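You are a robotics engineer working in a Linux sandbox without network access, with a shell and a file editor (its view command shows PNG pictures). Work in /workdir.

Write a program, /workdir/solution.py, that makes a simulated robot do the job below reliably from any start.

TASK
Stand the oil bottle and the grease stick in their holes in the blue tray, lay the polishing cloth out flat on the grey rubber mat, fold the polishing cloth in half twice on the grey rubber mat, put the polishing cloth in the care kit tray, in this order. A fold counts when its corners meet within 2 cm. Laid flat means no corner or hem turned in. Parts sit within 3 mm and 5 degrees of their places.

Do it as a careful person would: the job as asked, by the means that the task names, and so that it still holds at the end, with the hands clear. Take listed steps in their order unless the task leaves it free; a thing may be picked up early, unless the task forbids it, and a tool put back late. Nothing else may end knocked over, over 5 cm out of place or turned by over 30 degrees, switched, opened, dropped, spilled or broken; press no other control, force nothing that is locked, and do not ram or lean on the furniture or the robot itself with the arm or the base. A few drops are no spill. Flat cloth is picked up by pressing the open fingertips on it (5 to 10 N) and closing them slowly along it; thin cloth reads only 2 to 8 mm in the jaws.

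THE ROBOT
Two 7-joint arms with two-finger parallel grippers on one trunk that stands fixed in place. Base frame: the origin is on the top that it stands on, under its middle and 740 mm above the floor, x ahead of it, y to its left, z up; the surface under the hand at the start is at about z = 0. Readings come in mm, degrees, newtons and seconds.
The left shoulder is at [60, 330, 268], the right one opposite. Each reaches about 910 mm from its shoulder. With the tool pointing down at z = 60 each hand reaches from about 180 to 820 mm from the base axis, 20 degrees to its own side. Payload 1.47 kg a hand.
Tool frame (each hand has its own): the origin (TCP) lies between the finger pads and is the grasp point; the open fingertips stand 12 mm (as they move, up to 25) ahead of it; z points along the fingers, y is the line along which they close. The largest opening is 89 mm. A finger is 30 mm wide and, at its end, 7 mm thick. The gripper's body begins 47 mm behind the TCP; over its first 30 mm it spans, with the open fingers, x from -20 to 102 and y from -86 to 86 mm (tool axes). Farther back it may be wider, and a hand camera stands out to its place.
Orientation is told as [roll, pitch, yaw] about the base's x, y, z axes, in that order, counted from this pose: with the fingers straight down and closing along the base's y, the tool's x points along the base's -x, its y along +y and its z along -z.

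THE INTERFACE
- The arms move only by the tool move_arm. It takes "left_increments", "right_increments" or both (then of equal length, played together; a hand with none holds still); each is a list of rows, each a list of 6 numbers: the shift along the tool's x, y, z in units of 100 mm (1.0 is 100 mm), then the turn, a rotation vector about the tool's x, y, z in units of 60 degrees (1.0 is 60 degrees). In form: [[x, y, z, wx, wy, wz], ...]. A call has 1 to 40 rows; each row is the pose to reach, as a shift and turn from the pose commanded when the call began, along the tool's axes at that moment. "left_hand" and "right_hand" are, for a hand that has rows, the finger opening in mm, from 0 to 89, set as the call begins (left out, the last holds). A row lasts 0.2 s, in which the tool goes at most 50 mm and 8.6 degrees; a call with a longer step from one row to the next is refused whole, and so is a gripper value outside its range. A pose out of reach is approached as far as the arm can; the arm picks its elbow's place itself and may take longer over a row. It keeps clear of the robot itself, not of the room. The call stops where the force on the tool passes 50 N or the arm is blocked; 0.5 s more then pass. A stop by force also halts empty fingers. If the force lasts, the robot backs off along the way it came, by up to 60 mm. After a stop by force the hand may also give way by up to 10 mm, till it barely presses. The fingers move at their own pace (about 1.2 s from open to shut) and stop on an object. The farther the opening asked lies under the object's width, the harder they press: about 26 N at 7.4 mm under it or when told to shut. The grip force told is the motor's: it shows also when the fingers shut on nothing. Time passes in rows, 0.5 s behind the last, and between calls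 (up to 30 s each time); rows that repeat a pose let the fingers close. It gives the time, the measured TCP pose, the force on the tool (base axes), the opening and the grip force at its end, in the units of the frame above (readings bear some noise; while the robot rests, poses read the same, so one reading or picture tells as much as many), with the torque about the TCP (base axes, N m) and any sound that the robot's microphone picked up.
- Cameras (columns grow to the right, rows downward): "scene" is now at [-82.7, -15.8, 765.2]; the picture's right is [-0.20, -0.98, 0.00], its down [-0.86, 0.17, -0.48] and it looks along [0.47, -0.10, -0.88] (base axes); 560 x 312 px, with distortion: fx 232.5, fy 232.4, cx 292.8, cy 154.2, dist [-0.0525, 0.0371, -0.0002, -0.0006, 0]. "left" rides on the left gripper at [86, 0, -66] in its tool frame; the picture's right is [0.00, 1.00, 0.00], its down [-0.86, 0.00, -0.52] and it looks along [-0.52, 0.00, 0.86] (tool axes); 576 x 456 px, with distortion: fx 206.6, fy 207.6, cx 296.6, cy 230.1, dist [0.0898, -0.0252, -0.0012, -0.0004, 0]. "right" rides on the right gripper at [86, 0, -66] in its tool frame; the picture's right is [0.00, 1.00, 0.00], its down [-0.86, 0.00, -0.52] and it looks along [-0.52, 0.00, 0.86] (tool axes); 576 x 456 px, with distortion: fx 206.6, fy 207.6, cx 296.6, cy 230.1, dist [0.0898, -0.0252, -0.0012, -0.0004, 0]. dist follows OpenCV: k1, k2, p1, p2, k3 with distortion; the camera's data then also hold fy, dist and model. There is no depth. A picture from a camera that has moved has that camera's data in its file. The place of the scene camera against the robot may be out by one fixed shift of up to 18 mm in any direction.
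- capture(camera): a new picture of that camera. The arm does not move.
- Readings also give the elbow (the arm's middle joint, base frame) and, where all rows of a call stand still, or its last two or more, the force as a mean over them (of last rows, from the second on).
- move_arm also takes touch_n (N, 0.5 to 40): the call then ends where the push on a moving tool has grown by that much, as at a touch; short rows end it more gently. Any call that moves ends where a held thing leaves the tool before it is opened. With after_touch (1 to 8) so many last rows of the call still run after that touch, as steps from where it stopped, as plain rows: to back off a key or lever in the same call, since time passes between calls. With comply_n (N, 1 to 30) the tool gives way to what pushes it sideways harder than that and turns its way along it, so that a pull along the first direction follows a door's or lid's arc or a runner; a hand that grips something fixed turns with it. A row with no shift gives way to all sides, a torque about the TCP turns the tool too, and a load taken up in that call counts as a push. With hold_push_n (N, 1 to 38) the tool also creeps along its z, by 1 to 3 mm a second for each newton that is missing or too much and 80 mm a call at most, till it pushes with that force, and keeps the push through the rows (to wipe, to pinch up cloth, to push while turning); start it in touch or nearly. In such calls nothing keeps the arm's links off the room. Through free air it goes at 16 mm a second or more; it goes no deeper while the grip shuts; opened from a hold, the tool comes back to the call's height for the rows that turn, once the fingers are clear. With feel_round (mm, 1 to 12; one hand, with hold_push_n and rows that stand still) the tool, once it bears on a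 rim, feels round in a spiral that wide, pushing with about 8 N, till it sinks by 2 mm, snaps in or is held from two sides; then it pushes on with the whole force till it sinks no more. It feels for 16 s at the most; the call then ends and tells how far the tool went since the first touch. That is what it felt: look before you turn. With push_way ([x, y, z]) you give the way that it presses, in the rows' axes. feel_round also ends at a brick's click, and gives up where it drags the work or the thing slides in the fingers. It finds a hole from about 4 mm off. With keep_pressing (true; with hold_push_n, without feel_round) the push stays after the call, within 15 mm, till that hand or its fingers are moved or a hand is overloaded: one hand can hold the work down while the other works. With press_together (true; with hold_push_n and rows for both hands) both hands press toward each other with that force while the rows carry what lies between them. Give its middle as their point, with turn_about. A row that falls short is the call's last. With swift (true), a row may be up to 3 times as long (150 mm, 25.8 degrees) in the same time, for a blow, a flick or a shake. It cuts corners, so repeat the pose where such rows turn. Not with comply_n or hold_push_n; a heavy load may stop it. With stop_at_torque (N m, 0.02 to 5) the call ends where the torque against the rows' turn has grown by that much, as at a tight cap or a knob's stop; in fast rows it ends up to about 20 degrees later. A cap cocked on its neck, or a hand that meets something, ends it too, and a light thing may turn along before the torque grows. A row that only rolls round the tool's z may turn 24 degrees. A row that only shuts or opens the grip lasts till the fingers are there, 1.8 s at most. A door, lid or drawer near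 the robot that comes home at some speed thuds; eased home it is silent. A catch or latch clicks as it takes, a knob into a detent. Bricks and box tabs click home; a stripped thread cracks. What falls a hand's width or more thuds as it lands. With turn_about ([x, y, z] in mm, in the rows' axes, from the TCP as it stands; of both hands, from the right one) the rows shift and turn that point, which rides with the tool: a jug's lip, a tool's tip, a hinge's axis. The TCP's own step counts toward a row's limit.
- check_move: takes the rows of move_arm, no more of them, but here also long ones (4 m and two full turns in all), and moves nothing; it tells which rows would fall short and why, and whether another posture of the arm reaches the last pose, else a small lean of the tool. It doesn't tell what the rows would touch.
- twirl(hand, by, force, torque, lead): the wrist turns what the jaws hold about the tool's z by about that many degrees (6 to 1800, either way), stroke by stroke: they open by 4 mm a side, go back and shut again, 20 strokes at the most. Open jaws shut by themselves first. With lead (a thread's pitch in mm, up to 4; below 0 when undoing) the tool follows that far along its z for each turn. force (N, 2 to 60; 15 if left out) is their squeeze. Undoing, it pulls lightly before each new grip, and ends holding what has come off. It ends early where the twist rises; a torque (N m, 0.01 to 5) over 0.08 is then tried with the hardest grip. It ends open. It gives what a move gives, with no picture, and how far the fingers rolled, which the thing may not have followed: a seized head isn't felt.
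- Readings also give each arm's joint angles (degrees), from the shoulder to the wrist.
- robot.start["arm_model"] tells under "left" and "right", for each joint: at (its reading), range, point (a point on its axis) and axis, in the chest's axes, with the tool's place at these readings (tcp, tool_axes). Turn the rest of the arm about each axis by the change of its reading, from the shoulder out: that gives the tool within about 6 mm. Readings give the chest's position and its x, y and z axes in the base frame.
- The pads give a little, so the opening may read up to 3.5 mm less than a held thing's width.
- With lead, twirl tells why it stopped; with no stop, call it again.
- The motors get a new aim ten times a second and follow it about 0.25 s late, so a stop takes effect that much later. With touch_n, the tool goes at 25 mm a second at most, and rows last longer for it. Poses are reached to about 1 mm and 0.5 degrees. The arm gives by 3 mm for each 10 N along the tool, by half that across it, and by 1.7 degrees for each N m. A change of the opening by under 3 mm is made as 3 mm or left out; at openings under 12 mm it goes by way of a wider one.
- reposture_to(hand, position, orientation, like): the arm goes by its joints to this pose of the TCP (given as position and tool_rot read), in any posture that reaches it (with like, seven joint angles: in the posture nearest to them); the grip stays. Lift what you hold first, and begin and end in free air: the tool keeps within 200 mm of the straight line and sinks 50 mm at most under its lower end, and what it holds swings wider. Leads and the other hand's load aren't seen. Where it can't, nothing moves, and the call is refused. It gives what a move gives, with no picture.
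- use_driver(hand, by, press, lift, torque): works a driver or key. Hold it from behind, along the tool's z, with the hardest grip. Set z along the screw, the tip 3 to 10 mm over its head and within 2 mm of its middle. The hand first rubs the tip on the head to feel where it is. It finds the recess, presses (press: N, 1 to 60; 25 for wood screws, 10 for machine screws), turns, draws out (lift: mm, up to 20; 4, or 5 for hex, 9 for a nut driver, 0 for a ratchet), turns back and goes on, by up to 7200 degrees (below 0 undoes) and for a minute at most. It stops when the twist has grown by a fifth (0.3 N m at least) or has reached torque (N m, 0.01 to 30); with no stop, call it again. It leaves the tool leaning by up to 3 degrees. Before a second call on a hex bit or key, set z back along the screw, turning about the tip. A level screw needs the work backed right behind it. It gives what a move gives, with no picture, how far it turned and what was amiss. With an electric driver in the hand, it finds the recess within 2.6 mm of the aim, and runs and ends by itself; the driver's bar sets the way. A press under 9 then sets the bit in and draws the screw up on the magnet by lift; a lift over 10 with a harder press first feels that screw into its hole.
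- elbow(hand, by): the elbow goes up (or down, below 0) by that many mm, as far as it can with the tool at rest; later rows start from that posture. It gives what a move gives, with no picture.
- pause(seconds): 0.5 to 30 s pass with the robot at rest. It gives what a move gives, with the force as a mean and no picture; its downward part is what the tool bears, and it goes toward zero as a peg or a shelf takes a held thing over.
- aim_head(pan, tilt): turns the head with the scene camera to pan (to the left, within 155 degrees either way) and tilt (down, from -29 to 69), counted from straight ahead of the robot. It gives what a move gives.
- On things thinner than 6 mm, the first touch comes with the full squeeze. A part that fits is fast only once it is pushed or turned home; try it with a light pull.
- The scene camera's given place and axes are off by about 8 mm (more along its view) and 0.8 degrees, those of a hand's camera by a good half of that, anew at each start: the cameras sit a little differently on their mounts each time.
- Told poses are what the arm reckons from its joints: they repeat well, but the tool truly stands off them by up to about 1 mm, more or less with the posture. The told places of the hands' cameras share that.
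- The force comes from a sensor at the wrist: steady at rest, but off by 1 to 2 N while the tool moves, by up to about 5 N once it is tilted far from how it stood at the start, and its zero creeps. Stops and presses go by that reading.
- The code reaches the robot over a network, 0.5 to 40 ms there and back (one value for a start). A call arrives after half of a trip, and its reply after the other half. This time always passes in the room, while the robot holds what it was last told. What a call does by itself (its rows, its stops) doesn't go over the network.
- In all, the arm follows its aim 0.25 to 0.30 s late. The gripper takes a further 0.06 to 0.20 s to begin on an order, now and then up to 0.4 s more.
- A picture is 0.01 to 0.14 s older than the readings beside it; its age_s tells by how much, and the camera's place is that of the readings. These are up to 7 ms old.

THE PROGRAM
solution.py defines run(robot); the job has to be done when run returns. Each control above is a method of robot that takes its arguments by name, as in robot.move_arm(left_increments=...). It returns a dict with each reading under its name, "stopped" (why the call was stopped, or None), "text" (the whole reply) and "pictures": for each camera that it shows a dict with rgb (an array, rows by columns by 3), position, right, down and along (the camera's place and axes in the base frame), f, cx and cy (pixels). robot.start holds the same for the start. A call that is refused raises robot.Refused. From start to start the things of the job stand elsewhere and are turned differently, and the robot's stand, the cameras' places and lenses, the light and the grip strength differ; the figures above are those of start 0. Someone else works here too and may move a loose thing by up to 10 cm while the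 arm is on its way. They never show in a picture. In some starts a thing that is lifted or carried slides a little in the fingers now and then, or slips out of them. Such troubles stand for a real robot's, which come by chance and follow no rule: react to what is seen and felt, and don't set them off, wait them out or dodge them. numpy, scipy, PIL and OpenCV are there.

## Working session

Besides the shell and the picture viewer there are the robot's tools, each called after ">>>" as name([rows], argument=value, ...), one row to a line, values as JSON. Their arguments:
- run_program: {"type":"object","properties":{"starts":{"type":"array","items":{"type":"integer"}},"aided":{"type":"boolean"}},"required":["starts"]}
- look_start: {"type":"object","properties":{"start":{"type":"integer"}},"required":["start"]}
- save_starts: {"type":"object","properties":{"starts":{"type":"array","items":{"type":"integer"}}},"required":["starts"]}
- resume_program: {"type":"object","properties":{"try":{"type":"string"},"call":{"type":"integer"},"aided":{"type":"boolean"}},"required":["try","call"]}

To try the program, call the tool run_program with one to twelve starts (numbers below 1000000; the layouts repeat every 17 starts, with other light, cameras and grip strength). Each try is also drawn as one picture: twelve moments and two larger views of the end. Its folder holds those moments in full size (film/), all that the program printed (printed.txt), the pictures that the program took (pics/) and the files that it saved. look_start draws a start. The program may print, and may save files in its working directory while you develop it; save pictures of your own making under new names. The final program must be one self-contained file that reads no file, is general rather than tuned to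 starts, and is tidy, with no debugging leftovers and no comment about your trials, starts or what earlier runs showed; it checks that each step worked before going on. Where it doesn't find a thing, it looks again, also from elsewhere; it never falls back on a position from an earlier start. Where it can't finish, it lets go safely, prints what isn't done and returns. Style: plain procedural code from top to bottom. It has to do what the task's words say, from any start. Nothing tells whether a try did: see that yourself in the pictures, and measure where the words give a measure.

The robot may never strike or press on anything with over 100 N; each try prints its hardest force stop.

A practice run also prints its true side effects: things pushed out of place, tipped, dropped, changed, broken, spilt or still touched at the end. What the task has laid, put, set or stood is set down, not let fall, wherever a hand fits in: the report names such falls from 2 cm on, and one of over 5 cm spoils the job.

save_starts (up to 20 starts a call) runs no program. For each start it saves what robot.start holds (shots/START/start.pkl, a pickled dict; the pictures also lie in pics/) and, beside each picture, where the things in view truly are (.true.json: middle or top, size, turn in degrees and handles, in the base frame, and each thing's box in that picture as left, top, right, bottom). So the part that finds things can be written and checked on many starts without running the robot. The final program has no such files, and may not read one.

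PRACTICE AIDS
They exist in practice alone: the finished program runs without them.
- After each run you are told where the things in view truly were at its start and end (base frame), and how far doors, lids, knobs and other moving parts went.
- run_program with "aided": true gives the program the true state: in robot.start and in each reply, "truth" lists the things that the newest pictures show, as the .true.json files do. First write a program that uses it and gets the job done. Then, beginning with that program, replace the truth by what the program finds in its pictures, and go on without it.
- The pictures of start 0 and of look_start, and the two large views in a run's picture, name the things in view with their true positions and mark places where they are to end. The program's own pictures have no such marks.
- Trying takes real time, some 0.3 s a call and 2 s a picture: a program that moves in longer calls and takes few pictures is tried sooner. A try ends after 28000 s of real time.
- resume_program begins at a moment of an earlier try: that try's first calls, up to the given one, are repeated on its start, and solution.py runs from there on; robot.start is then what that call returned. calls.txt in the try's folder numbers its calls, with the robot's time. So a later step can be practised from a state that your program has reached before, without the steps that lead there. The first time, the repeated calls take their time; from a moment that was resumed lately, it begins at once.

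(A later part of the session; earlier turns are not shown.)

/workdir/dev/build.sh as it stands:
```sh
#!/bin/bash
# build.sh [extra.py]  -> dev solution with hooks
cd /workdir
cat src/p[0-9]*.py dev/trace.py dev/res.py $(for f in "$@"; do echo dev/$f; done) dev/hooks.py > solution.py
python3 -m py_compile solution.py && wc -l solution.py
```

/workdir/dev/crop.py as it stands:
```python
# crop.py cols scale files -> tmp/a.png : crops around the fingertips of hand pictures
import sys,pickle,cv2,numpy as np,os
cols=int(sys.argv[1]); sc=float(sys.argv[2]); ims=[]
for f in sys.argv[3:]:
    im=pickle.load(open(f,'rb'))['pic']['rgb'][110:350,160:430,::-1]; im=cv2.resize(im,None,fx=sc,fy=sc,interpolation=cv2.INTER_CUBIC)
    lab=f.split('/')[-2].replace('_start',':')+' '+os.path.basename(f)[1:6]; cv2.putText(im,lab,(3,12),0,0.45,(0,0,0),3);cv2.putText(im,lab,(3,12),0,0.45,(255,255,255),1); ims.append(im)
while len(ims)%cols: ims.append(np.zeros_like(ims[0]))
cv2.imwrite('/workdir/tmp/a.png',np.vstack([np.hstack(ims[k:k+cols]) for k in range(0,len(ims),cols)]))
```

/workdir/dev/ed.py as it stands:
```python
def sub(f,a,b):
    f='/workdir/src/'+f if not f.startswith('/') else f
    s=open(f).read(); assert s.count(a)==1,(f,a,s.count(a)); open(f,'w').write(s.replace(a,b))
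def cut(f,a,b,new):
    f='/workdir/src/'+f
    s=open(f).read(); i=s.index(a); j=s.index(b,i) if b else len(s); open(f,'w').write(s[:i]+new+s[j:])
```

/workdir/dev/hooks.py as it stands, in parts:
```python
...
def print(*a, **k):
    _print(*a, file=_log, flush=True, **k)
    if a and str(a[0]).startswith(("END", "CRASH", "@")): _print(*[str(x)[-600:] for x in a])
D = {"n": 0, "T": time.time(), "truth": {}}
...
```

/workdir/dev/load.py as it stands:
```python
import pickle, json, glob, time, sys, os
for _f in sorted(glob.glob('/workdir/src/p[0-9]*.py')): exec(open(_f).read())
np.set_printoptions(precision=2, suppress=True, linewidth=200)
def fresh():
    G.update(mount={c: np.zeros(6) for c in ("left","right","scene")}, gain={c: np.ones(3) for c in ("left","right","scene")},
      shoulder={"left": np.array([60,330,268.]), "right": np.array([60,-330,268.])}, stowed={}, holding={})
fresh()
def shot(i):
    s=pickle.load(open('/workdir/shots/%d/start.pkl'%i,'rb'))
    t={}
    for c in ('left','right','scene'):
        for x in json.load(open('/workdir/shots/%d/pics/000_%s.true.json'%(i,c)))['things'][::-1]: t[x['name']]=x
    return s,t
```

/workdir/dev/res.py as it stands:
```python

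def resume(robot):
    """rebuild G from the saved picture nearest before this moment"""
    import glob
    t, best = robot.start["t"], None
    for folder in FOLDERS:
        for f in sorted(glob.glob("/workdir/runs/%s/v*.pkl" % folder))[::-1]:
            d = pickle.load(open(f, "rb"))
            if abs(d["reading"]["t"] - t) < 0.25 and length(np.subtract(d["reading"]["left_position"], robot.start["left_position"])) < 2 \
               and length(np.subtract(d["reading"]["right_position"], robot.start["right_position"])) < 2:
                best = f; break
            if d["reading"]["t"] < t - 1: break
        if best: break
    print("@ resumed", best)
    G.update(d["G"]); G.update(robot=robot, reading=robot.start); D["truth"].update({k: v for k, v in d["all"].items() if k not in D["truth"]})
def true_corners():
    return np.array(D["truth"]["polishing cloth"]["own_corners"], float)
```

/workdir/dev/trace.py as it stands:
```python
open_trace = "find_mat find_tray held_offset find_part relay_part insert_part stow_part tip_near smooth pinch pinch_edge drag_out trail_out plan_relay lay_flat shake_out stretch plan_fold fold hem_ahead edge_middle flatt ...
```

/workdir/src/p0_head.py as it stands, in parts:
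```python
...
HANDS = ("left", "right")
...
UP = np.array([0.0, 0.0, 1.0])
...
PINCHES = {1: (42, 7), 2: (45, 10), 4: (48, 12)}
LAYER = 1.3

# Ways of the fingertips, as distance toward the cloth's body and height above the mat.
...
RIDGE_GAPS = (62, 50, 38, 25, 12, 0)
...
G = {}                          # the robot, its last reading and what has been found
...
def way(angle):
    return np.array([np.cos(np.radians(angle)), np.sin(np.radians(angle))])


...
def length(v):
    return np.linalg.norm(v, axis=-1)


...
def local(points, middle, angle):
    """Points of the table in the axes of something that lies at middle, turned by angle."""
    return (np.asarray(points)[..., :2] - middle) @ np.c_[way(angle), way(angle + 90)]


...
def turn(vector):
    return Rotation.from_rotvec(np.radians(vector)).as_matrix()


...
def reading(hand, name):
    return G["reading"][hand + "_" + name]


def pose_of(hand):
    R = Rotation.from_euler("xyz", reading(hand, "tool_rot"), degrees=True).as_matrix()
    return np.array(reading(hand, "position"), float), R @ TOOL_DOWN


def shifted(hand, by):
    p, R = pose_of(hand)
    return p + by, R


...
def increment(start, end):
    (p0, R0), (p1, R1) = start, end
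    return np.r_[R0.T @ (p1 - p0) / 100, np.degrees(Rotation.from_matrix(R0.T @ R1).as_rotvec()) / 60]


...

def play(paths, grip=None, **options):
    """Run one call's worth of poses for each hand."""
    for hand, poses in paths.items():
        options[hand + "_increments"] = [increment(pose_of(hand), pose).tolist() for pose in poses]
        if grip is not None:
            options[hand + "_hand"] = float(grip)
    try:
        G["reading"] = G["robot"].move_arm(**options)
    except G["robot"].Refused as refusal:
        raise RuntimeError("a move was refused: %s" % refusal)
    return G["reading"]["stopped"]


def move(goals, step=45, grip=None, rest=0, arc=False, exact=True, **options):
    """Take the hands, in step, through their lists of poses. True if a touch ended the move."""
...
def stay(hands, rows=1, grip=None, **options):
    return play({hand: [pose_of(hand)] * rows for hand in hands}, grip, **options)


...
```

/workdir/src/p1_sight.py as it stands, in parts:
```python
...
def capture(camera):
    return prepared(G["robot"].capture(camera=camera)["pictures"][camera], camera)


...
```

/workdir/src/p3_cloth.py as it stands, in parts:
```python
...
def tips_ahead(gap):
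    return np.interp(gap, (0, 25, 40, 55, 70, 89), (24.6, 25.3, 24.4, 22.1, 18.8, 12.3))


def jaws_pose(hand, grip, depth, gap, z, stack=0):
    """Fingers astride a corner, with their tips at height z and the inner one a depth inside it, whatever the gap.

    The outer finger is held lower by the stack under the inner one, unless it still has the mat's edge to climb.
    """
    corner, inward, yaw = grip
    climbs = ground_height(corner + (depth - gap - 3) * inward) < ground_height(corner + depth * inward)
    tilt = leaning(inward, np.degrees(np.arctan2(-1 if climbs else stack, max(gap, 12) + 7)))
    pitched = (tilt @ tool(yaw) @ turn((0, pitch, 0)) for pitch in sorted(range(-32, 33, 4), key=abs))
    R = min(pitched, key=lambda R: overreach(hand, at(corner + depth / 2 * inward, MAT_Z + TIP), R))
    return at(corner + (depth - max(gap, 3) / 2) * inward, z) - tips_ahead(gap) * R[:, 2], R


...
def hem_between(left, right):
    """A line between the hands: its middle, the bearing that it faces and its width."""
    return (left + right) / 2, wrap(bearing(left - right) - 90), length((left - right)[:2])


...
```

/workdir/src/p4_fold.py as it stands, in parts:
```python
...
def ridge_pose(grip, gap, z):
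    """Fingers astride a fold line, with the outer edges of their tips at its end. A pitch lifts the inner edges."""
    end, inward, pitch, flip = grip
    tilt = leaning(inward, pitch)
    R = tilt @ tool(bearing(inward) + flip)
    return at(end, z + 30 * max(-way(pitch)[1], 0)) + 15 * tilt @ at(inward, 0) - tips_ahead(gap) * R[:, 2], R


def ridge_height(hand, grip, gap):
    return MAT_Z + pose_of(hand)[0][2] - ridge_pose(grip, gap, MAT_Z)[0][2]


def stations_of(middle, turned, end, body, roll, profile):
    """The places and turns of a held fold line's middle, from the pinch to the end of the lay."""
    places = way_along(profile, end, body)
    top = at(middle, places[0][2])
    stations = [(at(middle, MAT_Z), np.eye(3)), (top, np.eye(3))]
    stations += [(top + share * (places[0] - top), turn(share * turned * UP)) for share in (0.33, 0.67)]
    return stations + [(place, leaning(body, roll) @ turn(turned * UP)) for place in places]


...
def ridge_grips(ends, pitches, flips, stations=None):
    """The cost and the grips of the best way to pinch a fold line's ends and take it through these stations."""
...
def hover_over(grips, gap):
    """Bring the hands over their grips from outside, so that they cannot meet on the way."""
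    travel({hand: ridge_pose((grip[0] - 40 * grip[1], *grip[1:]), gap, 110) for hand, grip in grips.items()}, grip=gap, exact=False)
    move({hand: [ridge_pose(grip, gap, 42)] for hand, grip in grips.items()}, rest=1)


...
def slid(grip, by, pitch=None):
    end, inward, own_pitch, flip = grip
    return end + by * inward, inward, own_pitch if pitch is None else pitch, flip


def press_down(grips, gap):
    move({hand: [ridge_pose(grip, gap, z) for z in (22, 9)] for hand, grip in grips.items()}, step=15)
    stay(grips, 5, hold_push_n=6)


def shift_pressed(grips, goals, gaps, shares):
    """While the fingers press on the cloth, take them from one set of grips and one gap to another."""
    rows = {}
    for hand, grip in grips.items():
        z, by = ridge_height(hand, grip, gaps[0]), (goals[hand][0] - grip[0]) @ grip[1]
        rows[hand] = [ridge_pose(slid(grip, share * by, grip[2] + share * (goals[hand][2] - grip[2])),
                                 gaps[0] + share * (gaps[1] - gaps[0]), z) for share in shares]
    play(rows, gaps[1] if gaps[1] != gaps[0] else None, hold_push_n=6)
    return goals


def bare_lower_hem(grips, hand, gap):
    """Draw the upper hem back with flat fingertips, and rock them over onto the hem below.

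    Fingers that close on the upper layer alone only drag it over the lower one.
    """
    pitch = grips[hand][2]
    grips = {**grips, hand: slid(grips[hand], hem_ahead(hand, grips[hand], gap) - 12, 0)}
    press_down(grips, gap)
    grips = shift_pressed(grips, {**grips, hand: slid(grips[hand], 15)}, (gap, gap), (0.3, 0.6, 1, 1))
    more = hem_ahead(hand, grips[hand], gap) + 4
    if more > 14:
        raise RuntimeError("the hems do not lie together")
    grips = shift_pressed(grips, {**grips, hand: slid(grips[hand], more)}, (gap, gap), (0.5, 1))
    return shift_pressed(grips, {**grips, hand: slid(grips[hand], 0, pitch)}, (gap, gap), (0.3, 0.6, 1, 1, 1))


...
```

View /workdir/runs/060_start4/film.png

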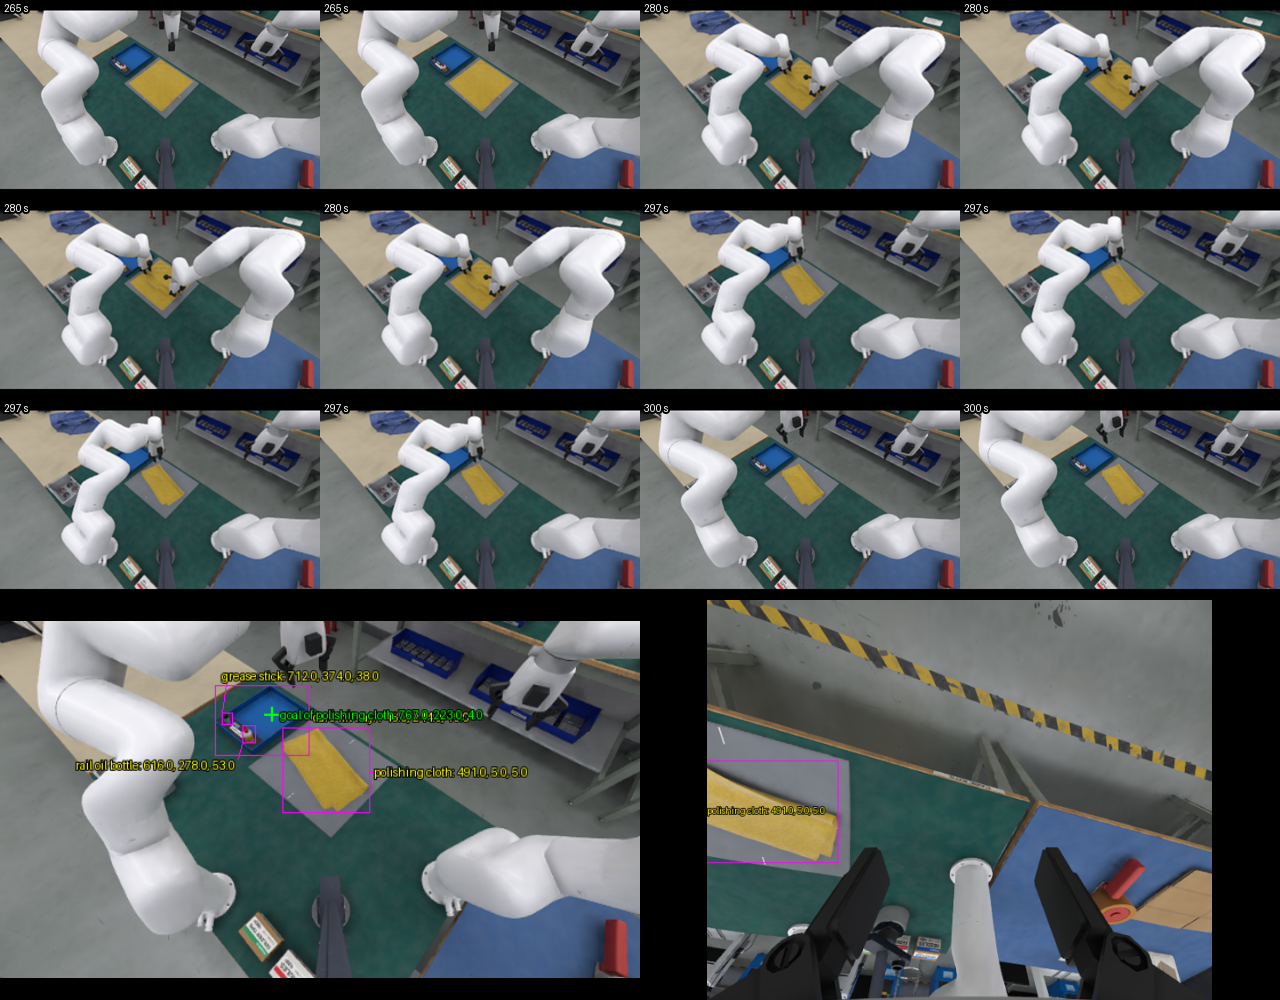

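```bash
cd /workdir; cat dev/mlib.py; cat dev/m1.py; grep -E "ridge|edge_close|move_arm<run|lay" runs/054_start4/log.txt | cut -c1-300 | head -24; python3 dev/tv2.py 2 230 1 runs/060_start4/v001*.pkl runs/060_start4/v004*.pkl
```

```text
def ridge_pose(hand, spot, yaw, gap, z):
    pitched = (tool(yaw) @ turn((0, pitch, 0)) for pitch in sorted(range(-32, 33, 4), key=abs))
    R = min(pitched, key=lambda R: overreach(hand, at(spot, MAT_Z + TIP), R))
    return at(spot, z) - tips_ahead(gap) * R[:, 2], R
def ridge_pinch(grips, gaps, push=7, above=6):
    travel({h: ridge_pose(h, *g, gaps[0], 70) for h, g in grips.items()}, grip=gaps[0], rest=1, exact=False)
    move({h: [ridge_pose(h, *g, gaps[0], z) for z in (24, MAT_Z + above)] for h, g in grips.items()}, step=25)
    stay(grips, 5, hold_push_n=push)
    for before, gap in itertools.pairwise(gaps):
        z = {h: fingertips(h)[2] + TIP - tips_ahead(before) for h in grips}
        play({h: [ridge_pose(h, *g, o, z[h]) for o in ((before + gap) / 2, gap)] for h, g in grips.items()}, gap, hold_push_n=push)
        if globals().get("VERBOSE"): print("@ gap", gap, rel())
    for h in grips: G["holding"][h] = 1.0
def rel(o=None, ang=None):
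    o, ang = (FRAME if o is None else (o, ang))
    return " ".join("(%3.0f %3.0f z%2.0f)" % (*local(p[:2], o, ang), p[2]) for p in true_corners()) + " top %d" % D["truth"]["polishing cloth"]["top_z"]
def pat(spots, yaws, z, gap=0, lift=24):
    """spots: hand -> list of xy"""
    travel({h: ridge_pose(h, s[0], yaws[h], gap, 60) for h, s in spots.items()}, grip=gap, rest=1, exact=False)
    for k in range(0, len(spots[list(spots)[0]]), 6):
        play({h: [ridge_pose(h, p, yaws[h], gap, z + up) for p in s[k:k + 6] for up in (lift, lift, 0, 0, 0, lift)] for h, s in spots.items()})
    move({h: [shifted(h, 40 * UP)] for h in spots})
def spine_of(outline, toward):
    """ends of the box side that lies farthest toward a direction"""
    box = box_of(outline); k = np.argmax([(box[i] + box[(i + 1) % 4]) @ toward for i in range(4)])
    return box[k], box[(k + 1) % 4]
def press_spine(outline, toward, z, inside=7):
    a, b = spine_of(outline, toward); inward = way(bearing(b - a) + 90)
    l, r = sorted((a, b), key=lambda p: -p[1]); along = unit(r - l); n = length(r - l)
    edge = outline[np.abs((outline - a) @ inward) < 25]
    def spot(s):
        near = edge[np.abs((edge - l) @ along - s) < 15]
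        return l + s * along + (np.sort((near - a) @ inward)[:20].mean() + inside) * inward
    ss = np.linspace(16, n / 2 - 16, 5)
    pat({"left": [spot(s) for s in ss], "right": [spot(s + n / 2) for s in ss]}, {"left": bearing(along), "right": bearing(-along)}, z)
def fold1_ridge(ml, mr, shift=-70, inset=22):
    global FRAME
    along = unit(mr - ml); facing = bearing(along) + 90; FRAME = ((ml + mr) / 2, facing)
    ridge_pinch({"left": (ml + inset * along, bearing(along)), "right": (mr - inset * along, bearing(-along))}, (60, 48, 36, 24, 12, 0))
    middle = hem_between(*map(fingertips, HANDS))[0]
    body = way(facing); end = G["mat"][0] + shift * body
    carry_hem([at(middle, 60), at(middle, 175)] + way_along([(190, 170)], end, body), rest=1)
    carry_hem(way_along([(160, 130), (25, 45), (0, 24)], end, body), rest=1)
    release(HANDS, 45); print("@ FOLD1", rel(), pairs())
    G["cloth"] = G["mat"][0]
    return body
def edge_pose(hand, spot, yaw, gap, z, pitch):
    """outer edge of the fingertips (camera side) at spot; pitch>0 lifts the inner edge"""
    R = leaning(way(yaw), pitch) @ tool(yaw)
    return at(spot, z) - 15 * R[:, 0] - tips_ahead(gap) * R[:, 2], R
def edge_pinch(hand, spot, yaw, gaps, push, pitch):
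    travel({hand: edge_pose(hand, spot, yaw, gaps[0], 60, pitch)}, grip=gaps[0], rest=1, exact=False)
    move({hand: [edge_pose(hand, spot, yaw, gaps[0], z, pitch) for z in (24, 9)]}, step=15)
    stay([hand], 5, hold_push_n=push)
    for before, gap in itertools.pairwise(gaps):
        p, R = pose_of(hand); z = (p + 15 * R[:, 0] + tips_ahead(before) * R[:, 2])[2]
        play({hand: [edge_pose(hand, spot, yaw, o, z, pitch) for o in ((before + gap) / 2, gap)]}, gap, hold_push_n=push)
        print("@ gap", gap, rel())
    G["holding"][hand] = 1.0
def strip_frame(body):
    global FRAME
    picture, outline = find_cloth()
    O, M = np.mean(spine_of(outline, -body), 0), np.mean(spine_of(outline, body), 0)
    along = unit(O - M); facing = bearing(along) + 90; FRAME = ((O + M) / 2, facing)
    near = outline[np.abs(local(outline, O, facing)[:, 0]) < 35]; near = near[(near - O) @ along > -30]
    O = O + np.mean((near - O) @ along) * along
    print("@ strip", O, M, rel())
    return O, M, along, facing
def edge_near(hand, spot, yaw, gap, z):
    """how far inside spot (along yaw) the silhouette's edge lies under each finger"""
    picture = capture(hand); s = np.arange(-25, 25.1, 0.25); out = []
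    for side in (-1, 1):
        line = lambda t: at(spot + np.outer(s, way(yaw)) + side * (gap / 2 + 3.5 + t) * way(yaw + 90), z)
        v = np.mean([colour(picture, "yellow", line(t)) for t in (-4, 0, 4)], 0)
        out.append(s[np.argmax(v > 0.5)])
    return np.array(out)

def edge_z(h, gap): p, R = pose_of(h); return (p + 15 * R[:, 0] + tips_ahead(gap) * R[:, 2])[2]
def push_back(hand, spot, yaw, gap, pitch, overlap, drag):
    pose = lambda s, z: edge_pose(hand, spot + s * way(yaw), yaw, gap, z, pitch)
    move({hand: [pose(overlap, 20), pose(overlap, 9)]}, step=15)
    stay([hand], 5, hold_push_n=3)
    z = edge_z(hand, gap)
    play({hand: [pose(overlap + drag * t, z) for t in (0.25, 0.5, 0.75, 1, 1)]}, hold_push_n=3)
    capture(hand)
    move({hand: [pose(overlap + drag, 25), pose(0, 40)]}, step=15, rest=1)
    print("@ pushed back", rel())
def edge_close(spots, gaps, push):
    pose = lambda h, gap, z: edge_pose(h, spots[h][0], spots[h][1], gap, z, spots[h][2])
    move({h: [pose(h, gaps[0], z) for z in (20, 8)] for h in spots}, step=15)
    stay(spots, 5, hold_push_n=push)
    for h in spots: capture(h)
    for before, gap in itertools.pairwise(gaps):
        z = {h: edge_z(h, before) for h in spots}
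        play({h: [pose(h, o, z[h]) for o in ((before + gap) / 2, gap)] for h in spots}, gap, hold_push_n=push)
        print("@ gap", gap, rel())
        if 20 < gap < 30: capture("left")
    for h in spots: G["holding"][h] = 1.0
    print("@ pinched", gaps_now(spots))
    for h in spots: capture(h)

def lay_square(O, M, along, facing, new_facing=-5):
    start = {h: pose_of(h) for h in HANDS}; mid = at((O + M) / 2, MAT_Z)
    body = way(new_facing); end = G["mat"][0] - 110 * body
    def go(points, turned, **k):
        Rs = [turn(t * UP) for t in turned]
        move({h: [(p + R @ (start[h][0] - mid), R @ start[h][1]) for p, R in zip(points, Rs)] for h in HANDS}, step=30, exact=False, **k)
    go([at(mid, 60), at(mid, 170)], (0, 0), rest=2); print("@ hanging", rel()); capture("left"); capture("right")
    d = new_facing - facing
    go(way_along([(150, 165)], end, body), [d], rest=2)
    go(way_along([(125, 125), (25, 48), (0, 26)], end, body), [d] * 3, rest=1); print("@ laid", rel(end, new_facing))
    release(HANDS, 45); print("@ FOLD2", rel(end, new_facing), pairs())
    G["cloth"] = end + 60 * body; find_cloth()
FOLDERS = ["051_start4"]
VERBOSE = True
def run(robot):
    global FRAME
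    resume(robot)
    N, R, L, F = [near_true(p) for p in np.array([(265, 12), (496, -232), (506, 247), (732, 4)], float)]
    ml, mr = (N + L) / 2, (R + F) / 2
    along = unit(mr - ml); facing = bearing(along) + 90; FRAME = ((ml + mr) / 2, facing)
    print("@ flat", rel())
    ridge_pinch({"left": (ml + 22 * along, bearing(along)), "right": (mr - 22 * along, bearing(-along))}, (60, 48, 36, 24, 12, 0))
    print("@ pinched", gaps_now(HANDS)); capture("left"); capture("right")
    middle = hem_between(*map(fingertips, HANDS))[0]
    carry_hem([at(middle, 60), at(middle, 175)], rest=2); print("@ hanging", rel()); capture("scene")
    body = way(facing); end = G["mat"][0] - 70 * body
    carry_hem(way_along([(190, 170)], end, body), rest=2)
    carry_hem(way_along([(160, 130), (25, 45), (0, 24)], end, body), rest=1); print("@ laid", rel(), pairs())
    release(HANDS, 45); print("@ released", rel(), pairs()); capture("left"); capture("right")
    G["cloth"] = G["mat"][0]
    picture, outline = find_cloth()
    press_spine(outline, -body, MAT_Z + 1.5); print("@ pressed", rel(), pairs())
    find_cloth()
    G["loose"], G["folds"] = body, 1
    fold(2, 25); print("@ FOLD2", rel(), pairs())
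    find_cloth()
  274.3 move_arm<ridge_pinch | l [400.9 112.9  29.8] [  0   0 -47] F[0 0 0] g59.7/0 | r [598.6 -97.7  29.7] [  0   0 133] F[0 0 0] g60.0/0  C [[506,247,4],[732,4,10],[496,-232,4],[265,12,8]] top 10 open 1.00
  275.8 move_arm<ridge_pinch | l [400.9 112.7  25.5] [  0   0 -47] F[-3  2  8] g60.4/2 | r [599.  -97.2  25.5] [  0   0 133] F[-4 -1  7] g60.8/2  C [[506,247,4],[732,4,10],[496,-232,4],[265,12,8]] top 10 open 1.00
  277.3 move_arm<ridge_pinch | l [402.1 112.6  27.8] [  0   0 -46] F[0 0 6] g48.1/4 | r [599.5 -98.2  27.8] [  0   0 133] F[-2 -2  8] g48.1/4  C [[502,245,4],[732,4,10],[500,-228,4],[268,16,8]] top 10 open 0.98
  278.8 move_arm<ridge_pinch | l [401.9 113.   29.2] [  0   0 -47] F[1 0 9] g35.5/4 | r [599.8 -98.   29.1] [  0   0 133] F[-1 -1  6] g35.9/3  C [[496,242,4],[732,4,10],[504,-224,4],[272,19,8]] top 18 open 0.95
  280.3 move_arm<ridge_pinch | l [399.8 113.3  30. ] [  0   0 -47] F[ 2 -1  7] g23.9/2 | r [599.8 -97.8  29.9] [  0   0 133] F[0 0 7] g24.3/3  C [[490,238,4],[727,1,10],[509,-220,4],[275,22,8]] top 20 open 0.93
  281.8 move_arm<ridge_pinch | l [400.1 113.5  29.9] [  0   0 -47] F[ 0 -1  7] g11.2/2 | r [599.  -97.9  29.8] [  0   0 133] F[ 0 -2  8] g11.2/0  C [[486,236,4],[723,-2,10],[513,-216,4],[277,24,8]] top 20 open 0.90
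  283.3 move_arm<ridge_pinch | l [399.3 113.   29.4] [  0   0 -47] F[-2 -2  8] g4.0/6 | r [599.2 -96.8  29.7] [  0   0 133] F[3 1 5] g2.9/7  C [[487,236,4],[721,-5,10],[513,-217,4],[277,24,8]] top 20 open 0.90
```

View /workdir/tmp/a.png

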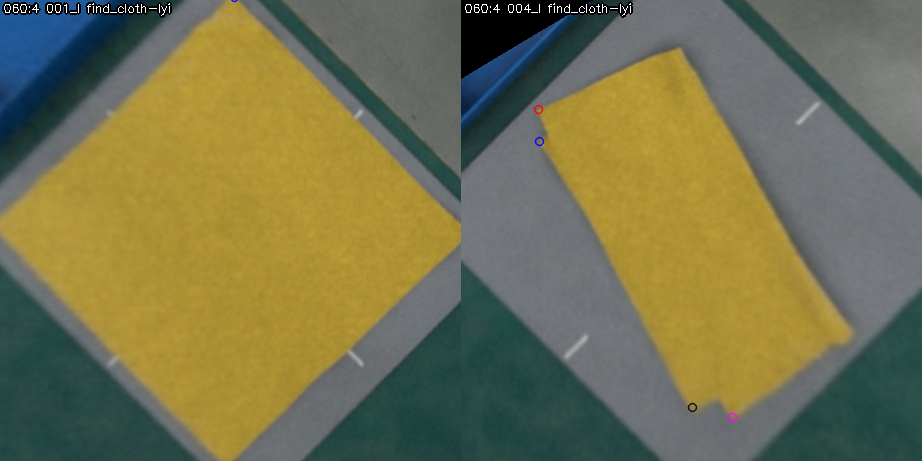

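```bash
cd /workdir; cat > dev/nlib.py <<'EOF'
def pairs():
    c = true_corners(); return "pairs " + " ".join("%.0f" % v for v in sorted(length(c[i] - c[j]) for i in range(4) for j in range(i))[:6])
def rel():
    return " ".join("(%4.0f %4.0f z%2.0f)" % (*local(p[:2], *FRAME), p[2]) for p in true_corners()[ORDER]) + " top %d" % D["truth"]["polishing cloth"]["top_z"]
def try_ridge(k, gaps=RIDGE_GAPS, inset=7, pitch=0, pics=False, off=(0, 0), lay=False):
    global FRAME, ORDER
    c = true_corners()[:, :2]
    ends = sorted([(c[k] + c[k + 1]) / 2, (c[k + 2] + c[(k + 3) % 4]) / 2], key=lambda p: -p[1])
    centre, facing, _ = hem_between(*ends); FRAME = (centre, facing)
    l = local(c, *FRAME); ORDER = np.argsort(-2 * np.sign(l[:, 1]) - np.sign(l[:, 0]))
    ends = [e + o * way(facing) for e, o in zip(ends, off)]
    grips = ridge_grips(dict(zip(HANDS, ends)), (pitch,), (0, 180))[1]
    print("@ line", k, gaps, inset, pitch, [g[3] for g in grips.values()], rel())
    hover_over(grips, gaps[0])
    grips = {h: slid(g, inset) for h, g in grips.items()}
    press_down(grips, gaps[0])
    for pair in itertools.pairwise(gaps):
        shift_pressed(grips, grips, pair, (0.5, 1))
        print("@ %2d" % pair[1], rel())
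        if pics and pair[1] < 30: capture("left"); capture("right")
    poses = {h: pose_of(h) for h in HANDS}
    move({h: [shifted(h, 30 * UP)] for h in HANDS}, step=30)
    if pics: capture("left"); capture("right")
    move({h: [shifted(h, 150 * UP)] for h in HANDS}, step=30, rest=2)
    c = np.c_[local(true_corners(), *FRAME), true_corners()[:, 2]][ORDER]
    print("@ hang", rel(), "dz,dy", np.round((c[0] - c[1])[[2, 1]]), np.round((c[2] - c[3])[[2, 1]]), [reading(h, "finger_gap") for h in HANDS])
EOF
cat > dev/n2.py <<'EOF'
FOLDERS = ["051_start4"]
def run(robot):
    resume(robot); try_ridge(0, pics=True)
EOF
dev/build.sh nlib.py n2.py
```

```text
1720 solution.py
```

>>> resume_program(try="051_start4", call=139, aided=true)

```text
start 4: the program ran to its end; ended at 285 s after 19 calls; force stops 0; side effects: ck cloth is still touched; picture: runs/061_start4/film.png
truly, at the start (base frame, mm): rail oil bottle middle [424.0, -268.0, 47.0], turned 171.0 degrees; grease stick middle [254.0, -351.0, 32.0], turned 160.0 degrees; polishing cloth middle [185.0, -189.0, 21.0], its own corners [[85.0, -235.0, 1.0], [143.0, -126.0, 1.0], [287.0, -209.0, 1.0], [263.0, -322.0, 1.0]], 32% lying open; grey rubber mat top [491.0, 4.0, 3.0], turned 45.0 degrees; care kit tray top [767.0, 223.0, 4.0], turned 45.0 degrees
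truly, at the end (base frame, mm): rail oil bottle middle [616.0, 278.0, 53.0], turned -119.0 degrees; grease stick middle [712.0, 374.0, 38.0], turned -105.0 degrees; polishing cloth middle [497.0, -1.0, 110.0], its own corners [[623.0, 127.0, 45.0], [609.0, 95.0, 14.0], [364.0, -128.0, 55.0], [386.0, -105.0, 32.0]], 10% lying open; grey rubber mat top [491.0, 4.0, 3.0], turned 45.0 degrees; care kit tray top [767.0, 223.0, 4.0], turned 45.0 degrees; care kit tray middle [746.0, 244.0, 15.0], turned 45.0 degrees
@ resumed /workdir/runs/051_start4/v032_l_look_at_cloth-find_cloth-flatt.pkl
@ line 0 (62, 50, 38, 25, 12, 0) 7 0 [0, 180] ( 166  163 z10) (-166  173 z 4) ( 168 -171 z 4) (-168 -164 z 8) top 10
@ 50 ( 166  163 z10) (-159  173 z 4) ( 163 -172 z 4) (-164 -164 z 8) top 12
@ 38 ( 166  163 z10) (-155  173 z 4) ( 157 -173 z 4) (-157 -164 z 8) top 17
@ 25 ( 164  161 z10) (-150  172 z 4) ( 152 -175 z 4) (-150 -165 z 8) top 20
@ 12 ( 164  159 z10) (-141  173 z 4) ( 145 -177 z 4) (-148 -164 z 8) top 21
@  0 ( 165  149 z10) (-134  175 z 4) ( 128 -184 z 4) (-147 -162 z 8) top 21
@ hang (  15  139 z14) (   2  171 z45) (   1 -192 z55) (   0 -160 z32) top 196 dz,dy [-31. -32.] [ 23. -32.] [2.9, 2.5]
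END C [[623,127,45],[609,95,14],[364,-128,55],[386,-105,32]] top 196 open 0.10 r [616 278  53] t0 g [712 374  38] t0 real 55
```

```bash
cd /workdir; python3 dev/crop.py 4 1.3 runs/061_start4/v*.pkl
```

```text
(no output)
```

View /workdir/tmp/a.png

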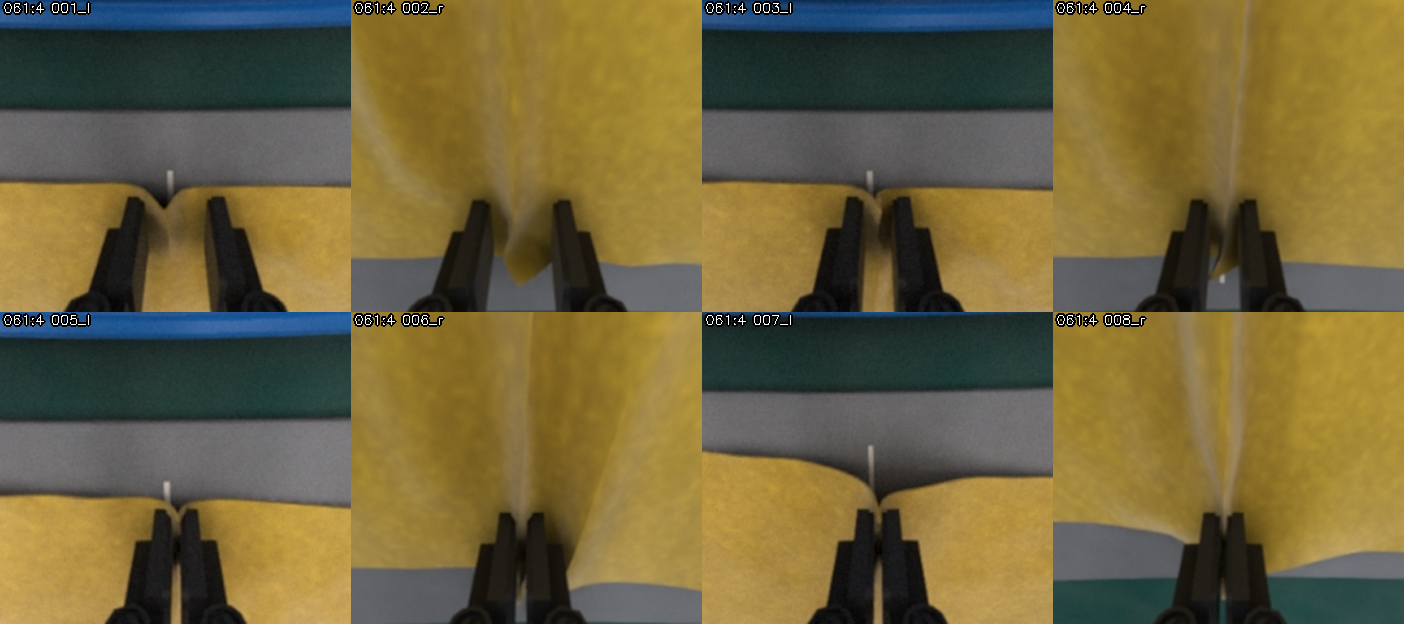

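```bash
cd /workdir; python3 - <<'EOF'
import pickle,glob,numpy as np
exec(open('dev/load.py').read())
for f in sorted(glob.glob('runs/061_start4/v*.pkl'))[::2]+sorted(glob.glob('runs/054_start4/v*.pkl'))[:1]:
    r=pickle.load(open(f,'rb'))['reading']; G['reading']=r
    print(f[-20:],[(h,(pose_of(h)[1].T@r[h+'_torque']).round(3).tolist(),(pose_of(h)[1].T@r[h+'_contact_force']).round(1).tolist(),r[h+'_tool_rot'],r[h+'_finger_gap']) for h in HANDS])
EOF
cat >> dev/nlib.py <<'EOF'
def loads(): return " ".join("%s T%.3f Fy%.1f Fz%.1f r%.2f g%.1f" % (h[0], (pose_of(h)[1].T @ reading(h, "torque"))[0], *(pose_of(h)[1].T @ reading(h, "contact_force"))[1:], np.degrees(pose_of(h)[1][2, 1]), reading(h, "finger_gap")) for h in HANDS)
EOF
cat > dev/n2.py <<'EOF'
FOLDERS = ["051_start4"]
def run(robot):
    resume(robot)
    c = true_corners()[:, :2]; k = 0
    ends = sorted([(c[k] + c[k + 1]) / 2, (c[k + 2] + c[(k + 3) % 4]) / 2], key=lambda p: -p[1])
    grips = ridge_grips(dict(zip(HANDS, ends)), (0,), (0, 180))[1]
    hover_over(grips, 62); grips = {h: slid(g, 7) for h, g in grips.items()}
    move({hand: [ridge_pose(grip, 62, 12)] for hand, grip in grips.items()}, step=15, rest=3); print("@ free", loads())
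    press_down(grips, 62); print("@ pressed", loads())
    for roll in (0, 0.5, 1, 2, 0, -0.5, -1, -2):
        rows = {}
        for h, g in grips.items():
            p, R = ridge_pose(g, 62, ridge_height(h, g, 62)); T = R @ turn((roll, 0, 0))
            rows[h] = [(p + 21 * (R - T)[:, 2], T)] * 4
        play(rows, hold_push_n=7); print("@ roll", roll, loads())
EOF
dev/build.sh nlib.py n2.py
```

```text
v001_l_try_ridge.pkl [('left', [0.17, -0.015, 0.02], [0.1, -1.5, -6.5], [0.0, 0.0, -135.3], 24.9), ('right', [0.085, 0.042, 0.011], [0.8, 0.5, -5.8], [0.0, 0.4, -135.5], 26.0)]
v003_l_try_ridge.pkl [('left', [0.127, -0.029, 0.04], [1.6, -2.1, -6.0], [-0.2, 0.1, -135.2], 11.6), ('right', [0.085, -0.015, -0.021], [-0.9, 1.0, -7.6], [0.0, -0.4, -135.3], 12.7)]
v005_l_try_ridge.pkl [('left', [0.162, -0.037, 0.031], [1.4, -2.3, -5.8], [-0.1, 0.2, -135.6], 3.2), ('right', [0.07, -0.043, -0.02], [-0.1, 1.3, -7.1], [0.0, 0.0, -135.4], 4.0)]
v007_l_try_ridge.pkl [('left', [0.057, -0.001, -0.0], [-0.1, 0.4, 0.6], [0.0, -0.3, -135.6], 2.9), ('right', [0.085, 0.028, -0.0], [0.1, 0.5, 0.4], [0.0, -0.3, -135.4], 2.5)]
4_start4/v001_l_.pkl [('left', [0.075, 0.125, -0.009], [0.2, -2.3, -8.2], [0.0, 0.4, -47.1], 4.0), ('right', [0.062, -0.051, -0.03], [0.9, -3.0, -5.4], [0.1, -0.1, 133.4], 2.9)]
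1733 solution.py
```

>>> resume_program(try="051_start4", call=139, aided=true)

```text
start 4: the program ran to its end; ended at 287 s after 13 calls; force stops 0; side effects: ck cloth is still touched; picture: runs/062_start4/film.png
truly, at the start (base frame, mm): rail oil bottle middle [424.0, -268.0, 47.0], turned 171.0 degrees; grease stick middle [254.0, -351.0, 32.0], turned 160.0 degrees; polishing cloth middle [185.0, -189.0, 21.0], its own corners [[85.0, -235.0, 1.0], [143.0, -126.0, 1.0], [287.0, -209.0, 1.0], [263.0, -322.0, 1.0]], 32% lying open; grey rubber mat top [491.0, 4.0, 3.0], turned 45.0 degrees; care kit tray top [767.0, 223.0, 4.0], turned 45.0 degrees
truly, at the end (base frame, mm): rail oil bottle middle [616.0, 278.0, 53.0], turned -119.0 degrees; grease stick middle [712.0, 374.0, 38.0], turned -105.0 degrees; polishing cloth middle [499.0, 8.0, 4.0], its own corners [[506.0, 247.0, 4.0], [732.0, 4.0, 10.0], [496.0, -231.0, 4.0], [265.0, 12.0, 8.0]], 100% lying open; grey rubber mat top [491.0, 4.0, 3.0], turned 45.0 degrees; care kit tray top [767.0, 223.0, 4.0], turned 45.0 degrees; care kit tray middle [746.0, 244.0, 15.0], turned 45.0 degrees
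@ resumed /workdir/runs/051_start4/v032_l_look_at_cloth-find_cloth-flatt.pkl
@ free l T0.085 Fy0.6 Fz0.2 r-0.10 g61.9 r T0.099 Fy0.5 Fz0.1 r-0.10 g61.9
@ pressed l T0.212 Fy-0.7 Fz-6.0 r0.20 g62.3 r T0.219 Fy-0.1 Fz-7.9 r0.10 g62.3
@ roll 0 l T0.099 Fy-0.7 Fz-7.3 r0.10 g62.3 r T0.127 Fy0.8 Fz-6.8 r0.10 g62.3
@ roll 0.5 l T-0.028 Fy1.2 Fz-7.8 r0.00 g62.3 r T-0.036 Fy1.2 Fz-6.8 r-0.30 g62.3
@ roll 1 l T-0.227 Fy2.1 Fz-6.8 r-0.50 g62.9 r T-0.213 Fy2.1 Fz-8.3 r-0.80 g62.9
@ roll 2 l T-0.269 Fy3.5 Fz-7.4 r-1.70 g62.9 r T-0.170 Fy2.6 Fz-6.2 r-1.90 g62.9
@ roll 0 l T-0.233 Fy4.1 Fz-7.0 r-0.50 g63.3 r T-0.120 Fy2.5 Fz-5.7 r-0.40 g62.9
@ roll -0.5 l T0.014 Fy2.7 Fz-7.0 r0.20 g62.9 r T0.170 Fy1.1 Fz-6.7 r0.20 g62.9
@ roll -1 l T0.219 Fy0.7 Fz-7.2 r0.60 g62.9 r T0.290 Fy0.4 Fz-6.9 r0.70 g62.9
@ roll -2 l T0.339 Fy-0.6 Fz-6.4 r1.40 g62.9 r T0.396 Fy-0.7 Fz-7.7 r1.90 g62.9
END C [[506,247,4],[732,4,10],[496,-231,4],[265,12,8]] top 11 open 1.00 r [616 278  53] t0 g [712 374  38] t0 real 42
```

```bash
cd /workdir
cat > tmp/e.py <<'EOF'
exec(open('dev/ed.py').read())
sub('p0_head.py','''def play(paths, grip=None, **options):
    """Run one call's worth of poses for each hand."""
    for hand, poses in paths.items():
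        options[hand + "_increments"] = [increment(pose_of(hand), pose).tolist() for pose in poses]
''','''def play(paths, grip=None, starts=None, **options):
    """Run one call's worth of poses for each hand, counted from its start or else from where it is."""
    for hand, poses in paths.items():
        options[hand + "_increments"] = [increment(starts[hand] if starts else pose_of(hand), pose).tolist() for pose in poses]
''')
sub('p3_cloth.py','def jaws_pose(hand','''def load_of(hand):
    """The force in N and the torque in N mm on a hand, in its tool's axes."""
    return np.array([reading(hand, "contact_force"), np.multiply(reading(hand, "torque"), 1000)]) @ pose_of(hand)[1]


def evening_roll(hand):
    """The roll that makes the two fingertips of a pressing hand bear alike. One that bears little slides over cloth."""
    force, torque = load_of(hand) - G["unloaded"][hand]
    gap = reading(hand, "finger_gap")
    moment = torque[0] + tips_ahead(gap) * force[1]
    return np.clip(moment * (0.0015 + 1.2 / (gap / 2 + 3.5) ** 2), -0.8, 0.8)


def work_pressed(paths, gap=None):
    """Go on pressing, and take each hand from the first of its poses through the others."""
    rolls = {hand: turn((evening_roll(hand), 0, 0)) for hand in paths}
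    play({hand: [(p, R @ rolls[hand]) for p, R in poses[1:]] for hand, poses in paths.items()}, gap,
         {hand: poses[0] for hand, poses in paths.items()}, hold_push_n=PUSH)


def press_on(hands):
    """From just above the cloth, press on it with both fingertips of each hand."""
    G["unloaded"] = {hand: load_of(hand) for hand in hands}
    stay(hands, 6, hold_push_n=PUSH)
    for _ in range(5):
        if max(abs(evening_roll(hand)) for hand in hands) < 0.15:
            break
        work_pressed({hand: [pose_of(hand)] * 3 for hand in hands})


def jaws_pose(hand''')
sub('p0_head.py','LAYER = 1.3','LAYER = 1.3\nPUSH = 9')
cut('p4_fold.py','def ridge_height','def stations_of','')
cut('p4_fold.py','def press_down','def bare_lower_hem','''def press_down(grips, gap):
    move({hand: [ridge_pose(grip, gap, z) for z in (22, 10)] for hand, grip in grips.items()}, step=15, rest=2)
    press_on(grips)


def shift_pressed(grips, goals, gaps, shares):
    """While the fingers press on the cloth, take them from one set of grips and one gap to another."""
    paths = {}
    for hand, grip in grips.items():
        by, pitch = (goals[hand][0] - grip[0]) @ grip[1], goals[hand][2] - grip[2]
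        paths[hand] = [ridge_pose(slid(grip, share * by, grip[2] + share * pitch), gaps[0] + share * (gaps[1] - gaps[0]), 0)
                       for share in (0, *shares)]
    work_pressed(paths, gaps[1] if gaps[1] != gaps[0] else None)
    return goals


''')
EOF
python3 tmp/e.py; sed -i 's/    press_down(grips, gaps\[0\])/    press_down(grips, gaps[0]); print("@ down", shares())/; s/print("@ %2d" % pair\[1\], rel())/print("@ %2d" % pair[1], rel(), shares())/' dev/nlib.py
cat >> dev/nlib.py <<'EOF'
def shares():
    out = []
    for h in HANDS:
        f, t = load_of(h) - G["unloaded"][h]; g = reading(h, "finger_gap")
        out.append("%s %+.2f N%.0f y%+.1f" % (h[0], (t[0] + tips_ahead(g) * f[1]) / (-f[2] * (g / 2 + 3.5)), -f[2], f[1]))
    return " ".join(out)
EOF
cat > dev/n2.py <<'EOF'
FOLDERS = ["051_start4"]
def run(robot):
    resume(robot); try_ridge(0, pics=True)
EOF
dev/build.sh nlib.py n2.py
```

```text
1754 solution.py
```

>>> resume_program(try="051_start4", call=139, aided=true)

```text
start 4: the program ran to its end; ended at 287 s after 20 calls; force stops 0; side effects: ck cloth is still touched; picture: runs/063_start4/film.png
truly, at the start (base frame, mm): rail oil bottle middle [424.0, -268.0, 47.0], turned 171.0 degrees; grease stick middle [254.0, -351.0, 32.0], turned 160.0 degrees; polishing cloth middle [185.0, -189.0, 21.0], its own corners [[85.0, -235.0, 1.0], [143.0, -126.0, 1.0], [287.0, -209.0, 1.0], [263.0, -322.0, 1.0]], 32% lying open; grey rubber mat top [491.0, 4.0, 3.0], turned 45.0 degrees; care kit tray top [767.0, 223.0, 4.0], turned 45.0 degrees
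truly, at the end (base frame, mm): rail oil bottle middle [616.0, 278.0, 53.0], turned -119.0 degrees; grease stick middle [712.0, 374.0, 38.0], turned -105.0 degrees; polishing cloth middle [499.0, 2.0, 108.0], its own corners [[630.0, 122.0, 44.0], [616.0, 92.0, 13.0], [368.0, -128.0, 50.0], [388.0, -103.0, 30.0]], 9% lying open; grey rubber mat top [491.0, 4.0, 3.0], turned 45.0 degrees; care kit tray top [767.0, 223.0, 4.0], turned 45.0 degrees; care kit tray middle [746.0, 244.0, 15.0], turned 45.0 degrees
@ resumed /workdir/runs/051_start4/v032_l_look_at_cloth-find_cloth-flatt.pkl
@ line 0 (62, 50, 38, 25, 12, 0) 7 0 [0, 180] ( 166  163 z10) (-166  173 z 4) ( 168 -171 z 4) (-168 -164 z 8) top 10
@ down l +0.11 N8 y-3.7 r +0.06 N10 y-1.1
@ 50 ( 166  163 z10) (-159  174 z 4) ( 165 -171 z 4) (-163 -163 z 8) top 13 l -0.05 N10 y-1.9 r -0.06 N10 y+0.2
@ 38 ( 166  163 z10) (-152  174 z 4) ( 158 -173 z 4) (-156 -163 z 8) top 16 l -0.37 N9 y-1.2 r -0.51 N9 y-0.2
@ 25 ( 165  162 z10) (-146  174 z 4) ( 150 -175 z 4) (-150 -162 z 8) top 20 l +0.09 N11 y-4.1 r +0.16 N9 y-1.0
@ 12 ( 160  160 z10) (-140  175 z 4) ( 145 -176 z 4) (-146 -162 z 8) top 21 l +0.30 N10 y-2.5 r +0.10 N9 y+0.4
@  0 ( 162  153 z10) (-135  176 z 4) ( 131 -182 z 4) (-147 -160 z 8) top 21 l +0.73 N13 y-8.5 r +0.10 N8 y-0.7
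@ hang (  22  142 z13) (  10  173 z44) (   4 -189 z50) (   0 -157 z30) top 195 dz,dy [-31. -31.] [ 20. -32.] [2.9, 2.9]
END C [[630,122,44],[616,92,13],[368,-128,50],[388,-103,30]] top 195 open 0.09 r [616 278  53] t0 g [712 374  38] t0 real 59
```

```bash
cd /workdir; grep -h "^@" runs/054_start4/log.txt | head -12; grep -h "^@" runs/055_start4/log.txt | head -4;  grep -h "^@" runs/057_start4/log.txt | head -4; grep -E "carry_hem" runs/055_start4/log.txt runs/057_start4/log.txt | cut -c1-300 | head -4; python3 - <<'EOF'
import pickle,cv2,numpy as np,glob
ims=[]
for f in sorted(glob.glob('runs/063_start4/v*.pkl')):
    im=pickle.load(open(f,'rb'))['pic']['rgb'][225:345,236:356,::-1]; im=cv2.resize(im,None,fx=3,fy=3,interpolation=cv2.INTER_CUBIC)
    lab=cv2.cvtColor(im,cv2.COLOR_BGR2LAB); lab[...,0]=cv2.createCLAHE(3,(3,3)).apply(lab[...,0]); ims.append(cv2.cvtColor(lab,cv2.COLOR_LAB2BGR))
cv2.imwrite('tmp/a.png',np.vstack([np.hstack(ims[0::2]),np.hstack(ims[1::2])]))
EOF
```

```text
@ resumed /workdir/runs/051_start4/v032_l_look_at_cloth-find_cloth-flatt.pkl
@ flat (168 170 z 4) (167 -162 z10) (-167 -172 z 4) (-168 164 z 8) top 10
@ gap 48 (164 171 z 4) (167 -162 z10) (-161 -172 z 4) (-163 165 z 8) top 10
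@ gap 36 (158 173 z 4) (167 -162 z10) (-155 -172 z 4) (-158 164 z 8) top 18
@ gap 24 (150 175 z 4) (161 -160 z10) (-149 -172 z 4) (-154 164 z 8) top 20
@ gap 12 (146 176 z 4) (156 -160 z10) (-143 -172 z 4) (-151 164 z 8) top 20
@ gap 0 (147 175 z 4) (153 -161 z10) (-144 -173 z 4) (-151 164 z 8) top 20
@ pinched [4.0, 2.9]
@ hanging ( -6 173 z19) (  9 -160 z21) ( -1 -166 z17) (-13 166 z21) top 187
@ laid ( 70 172 z 5) ( 64 -161 z12) ( 62 -167 z 7) ( 64 168 z 4) top 43 pairs 7 8 329 334 335 339
@ released ( 70 172 z 5) ( 64 -161 z12) ( 62 -167 z 7) ( 64 168 z 4) top 17 pairs 7 8 329 334 335 339
@ pressed ( 69 171 z 5) ( 64 -162 z12) ( 62 -167 z 7) ( 64 168 z 4) top 12 pairs 6 7 330 334 335 339
@ resumed /workdir/runs/051_start4/v032_l_look_at_cloth-find_cloth-flatt.pkl
@ FOLD1 ( 68 172 z 5) ( 61 -162 z11) ( 57 -169 z 7) ( 62 167 z 4) top 20 pairs 8 8 329 334 336 341
@ strip [422.3 -62.5] [548.4  54.8] (-171  86 z 5) (163  80 z11) (170  77 z 7) (-166  80 z 4) top 20
@ gap 58 (-170  83 z 5) (163  78 z13) (170  77 z 7) (-166  80 z 4) top 22
@ resumed /workdir/runs/051_start4/v032_l_look_at_cloth-find_cloth-flatt.pkl
@ FOLD1 ( 63 169 z 5) ( 52 -164 z12) ( 47 -171 z 7) ( 59 165 z 4) top 19 pairs 6 10 329 333 336 340
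@ strip [423.5 -60.6] [549.8  52.8] (-171  85 z 5) (162  81 z12) (170  76 z 7) (-166  81 z 4) top 19
@ edge right [12.  10.5]
runs/055_start4/log.txt:  285.6 move_arm<carry_hem | l [478.5 191.4 193.9] [  0   0 -47] F[0 0 0] g2.5/13 | r [677.2 -21.1 190.9] [ -1   0 133] F[ 1 -1  0] g2.9/7  C [[456,207,17],[698,-21,17],[695,-35,16],[456,196,20]] top 184 open 0.07
runs/055_start4/log.txt:  288.4 move_arm<carry_hem | l [340.9  62.3  52.1] [  0   0 -54] F[ 1  0 -1] g2.5/13 | r [ 540.2 -150.3   51.9] [  0   0 133] F[0 0 0] g2.9/8  C [[432,180,5],[655,-69,11],[657,-76,7],[431,172,4]] top 43 open 0.46
runs/055_start4/log.txt:  330.2 move_arm<carry_hem | l [530.2  40.4 199.7] [   0    0 -137] F[ 0 -1 -1] g3.6/28 | r [433.  -53.4 200.6] [ 0  0 47] F[0 0 0] g8.0/23  C [[536,68,63],[554,30,66],[539,24,22],[520,49,24]] top 219 open 0.09
runs/055_start4/log.txt:  332.2 move_arm<carry_hem | l [622.5 -36.9 198.3] [   0    0 -137] F[ 0  0 -1] g3.6/29 | r [ 524.4 -131.7  197.5] [ 0  0 47] F[0 0 0] g8.0/24  C [[630,-11,62],[650,-53,66],[634,-56,21],[615,-30,23]] top 217 open 0.08
```

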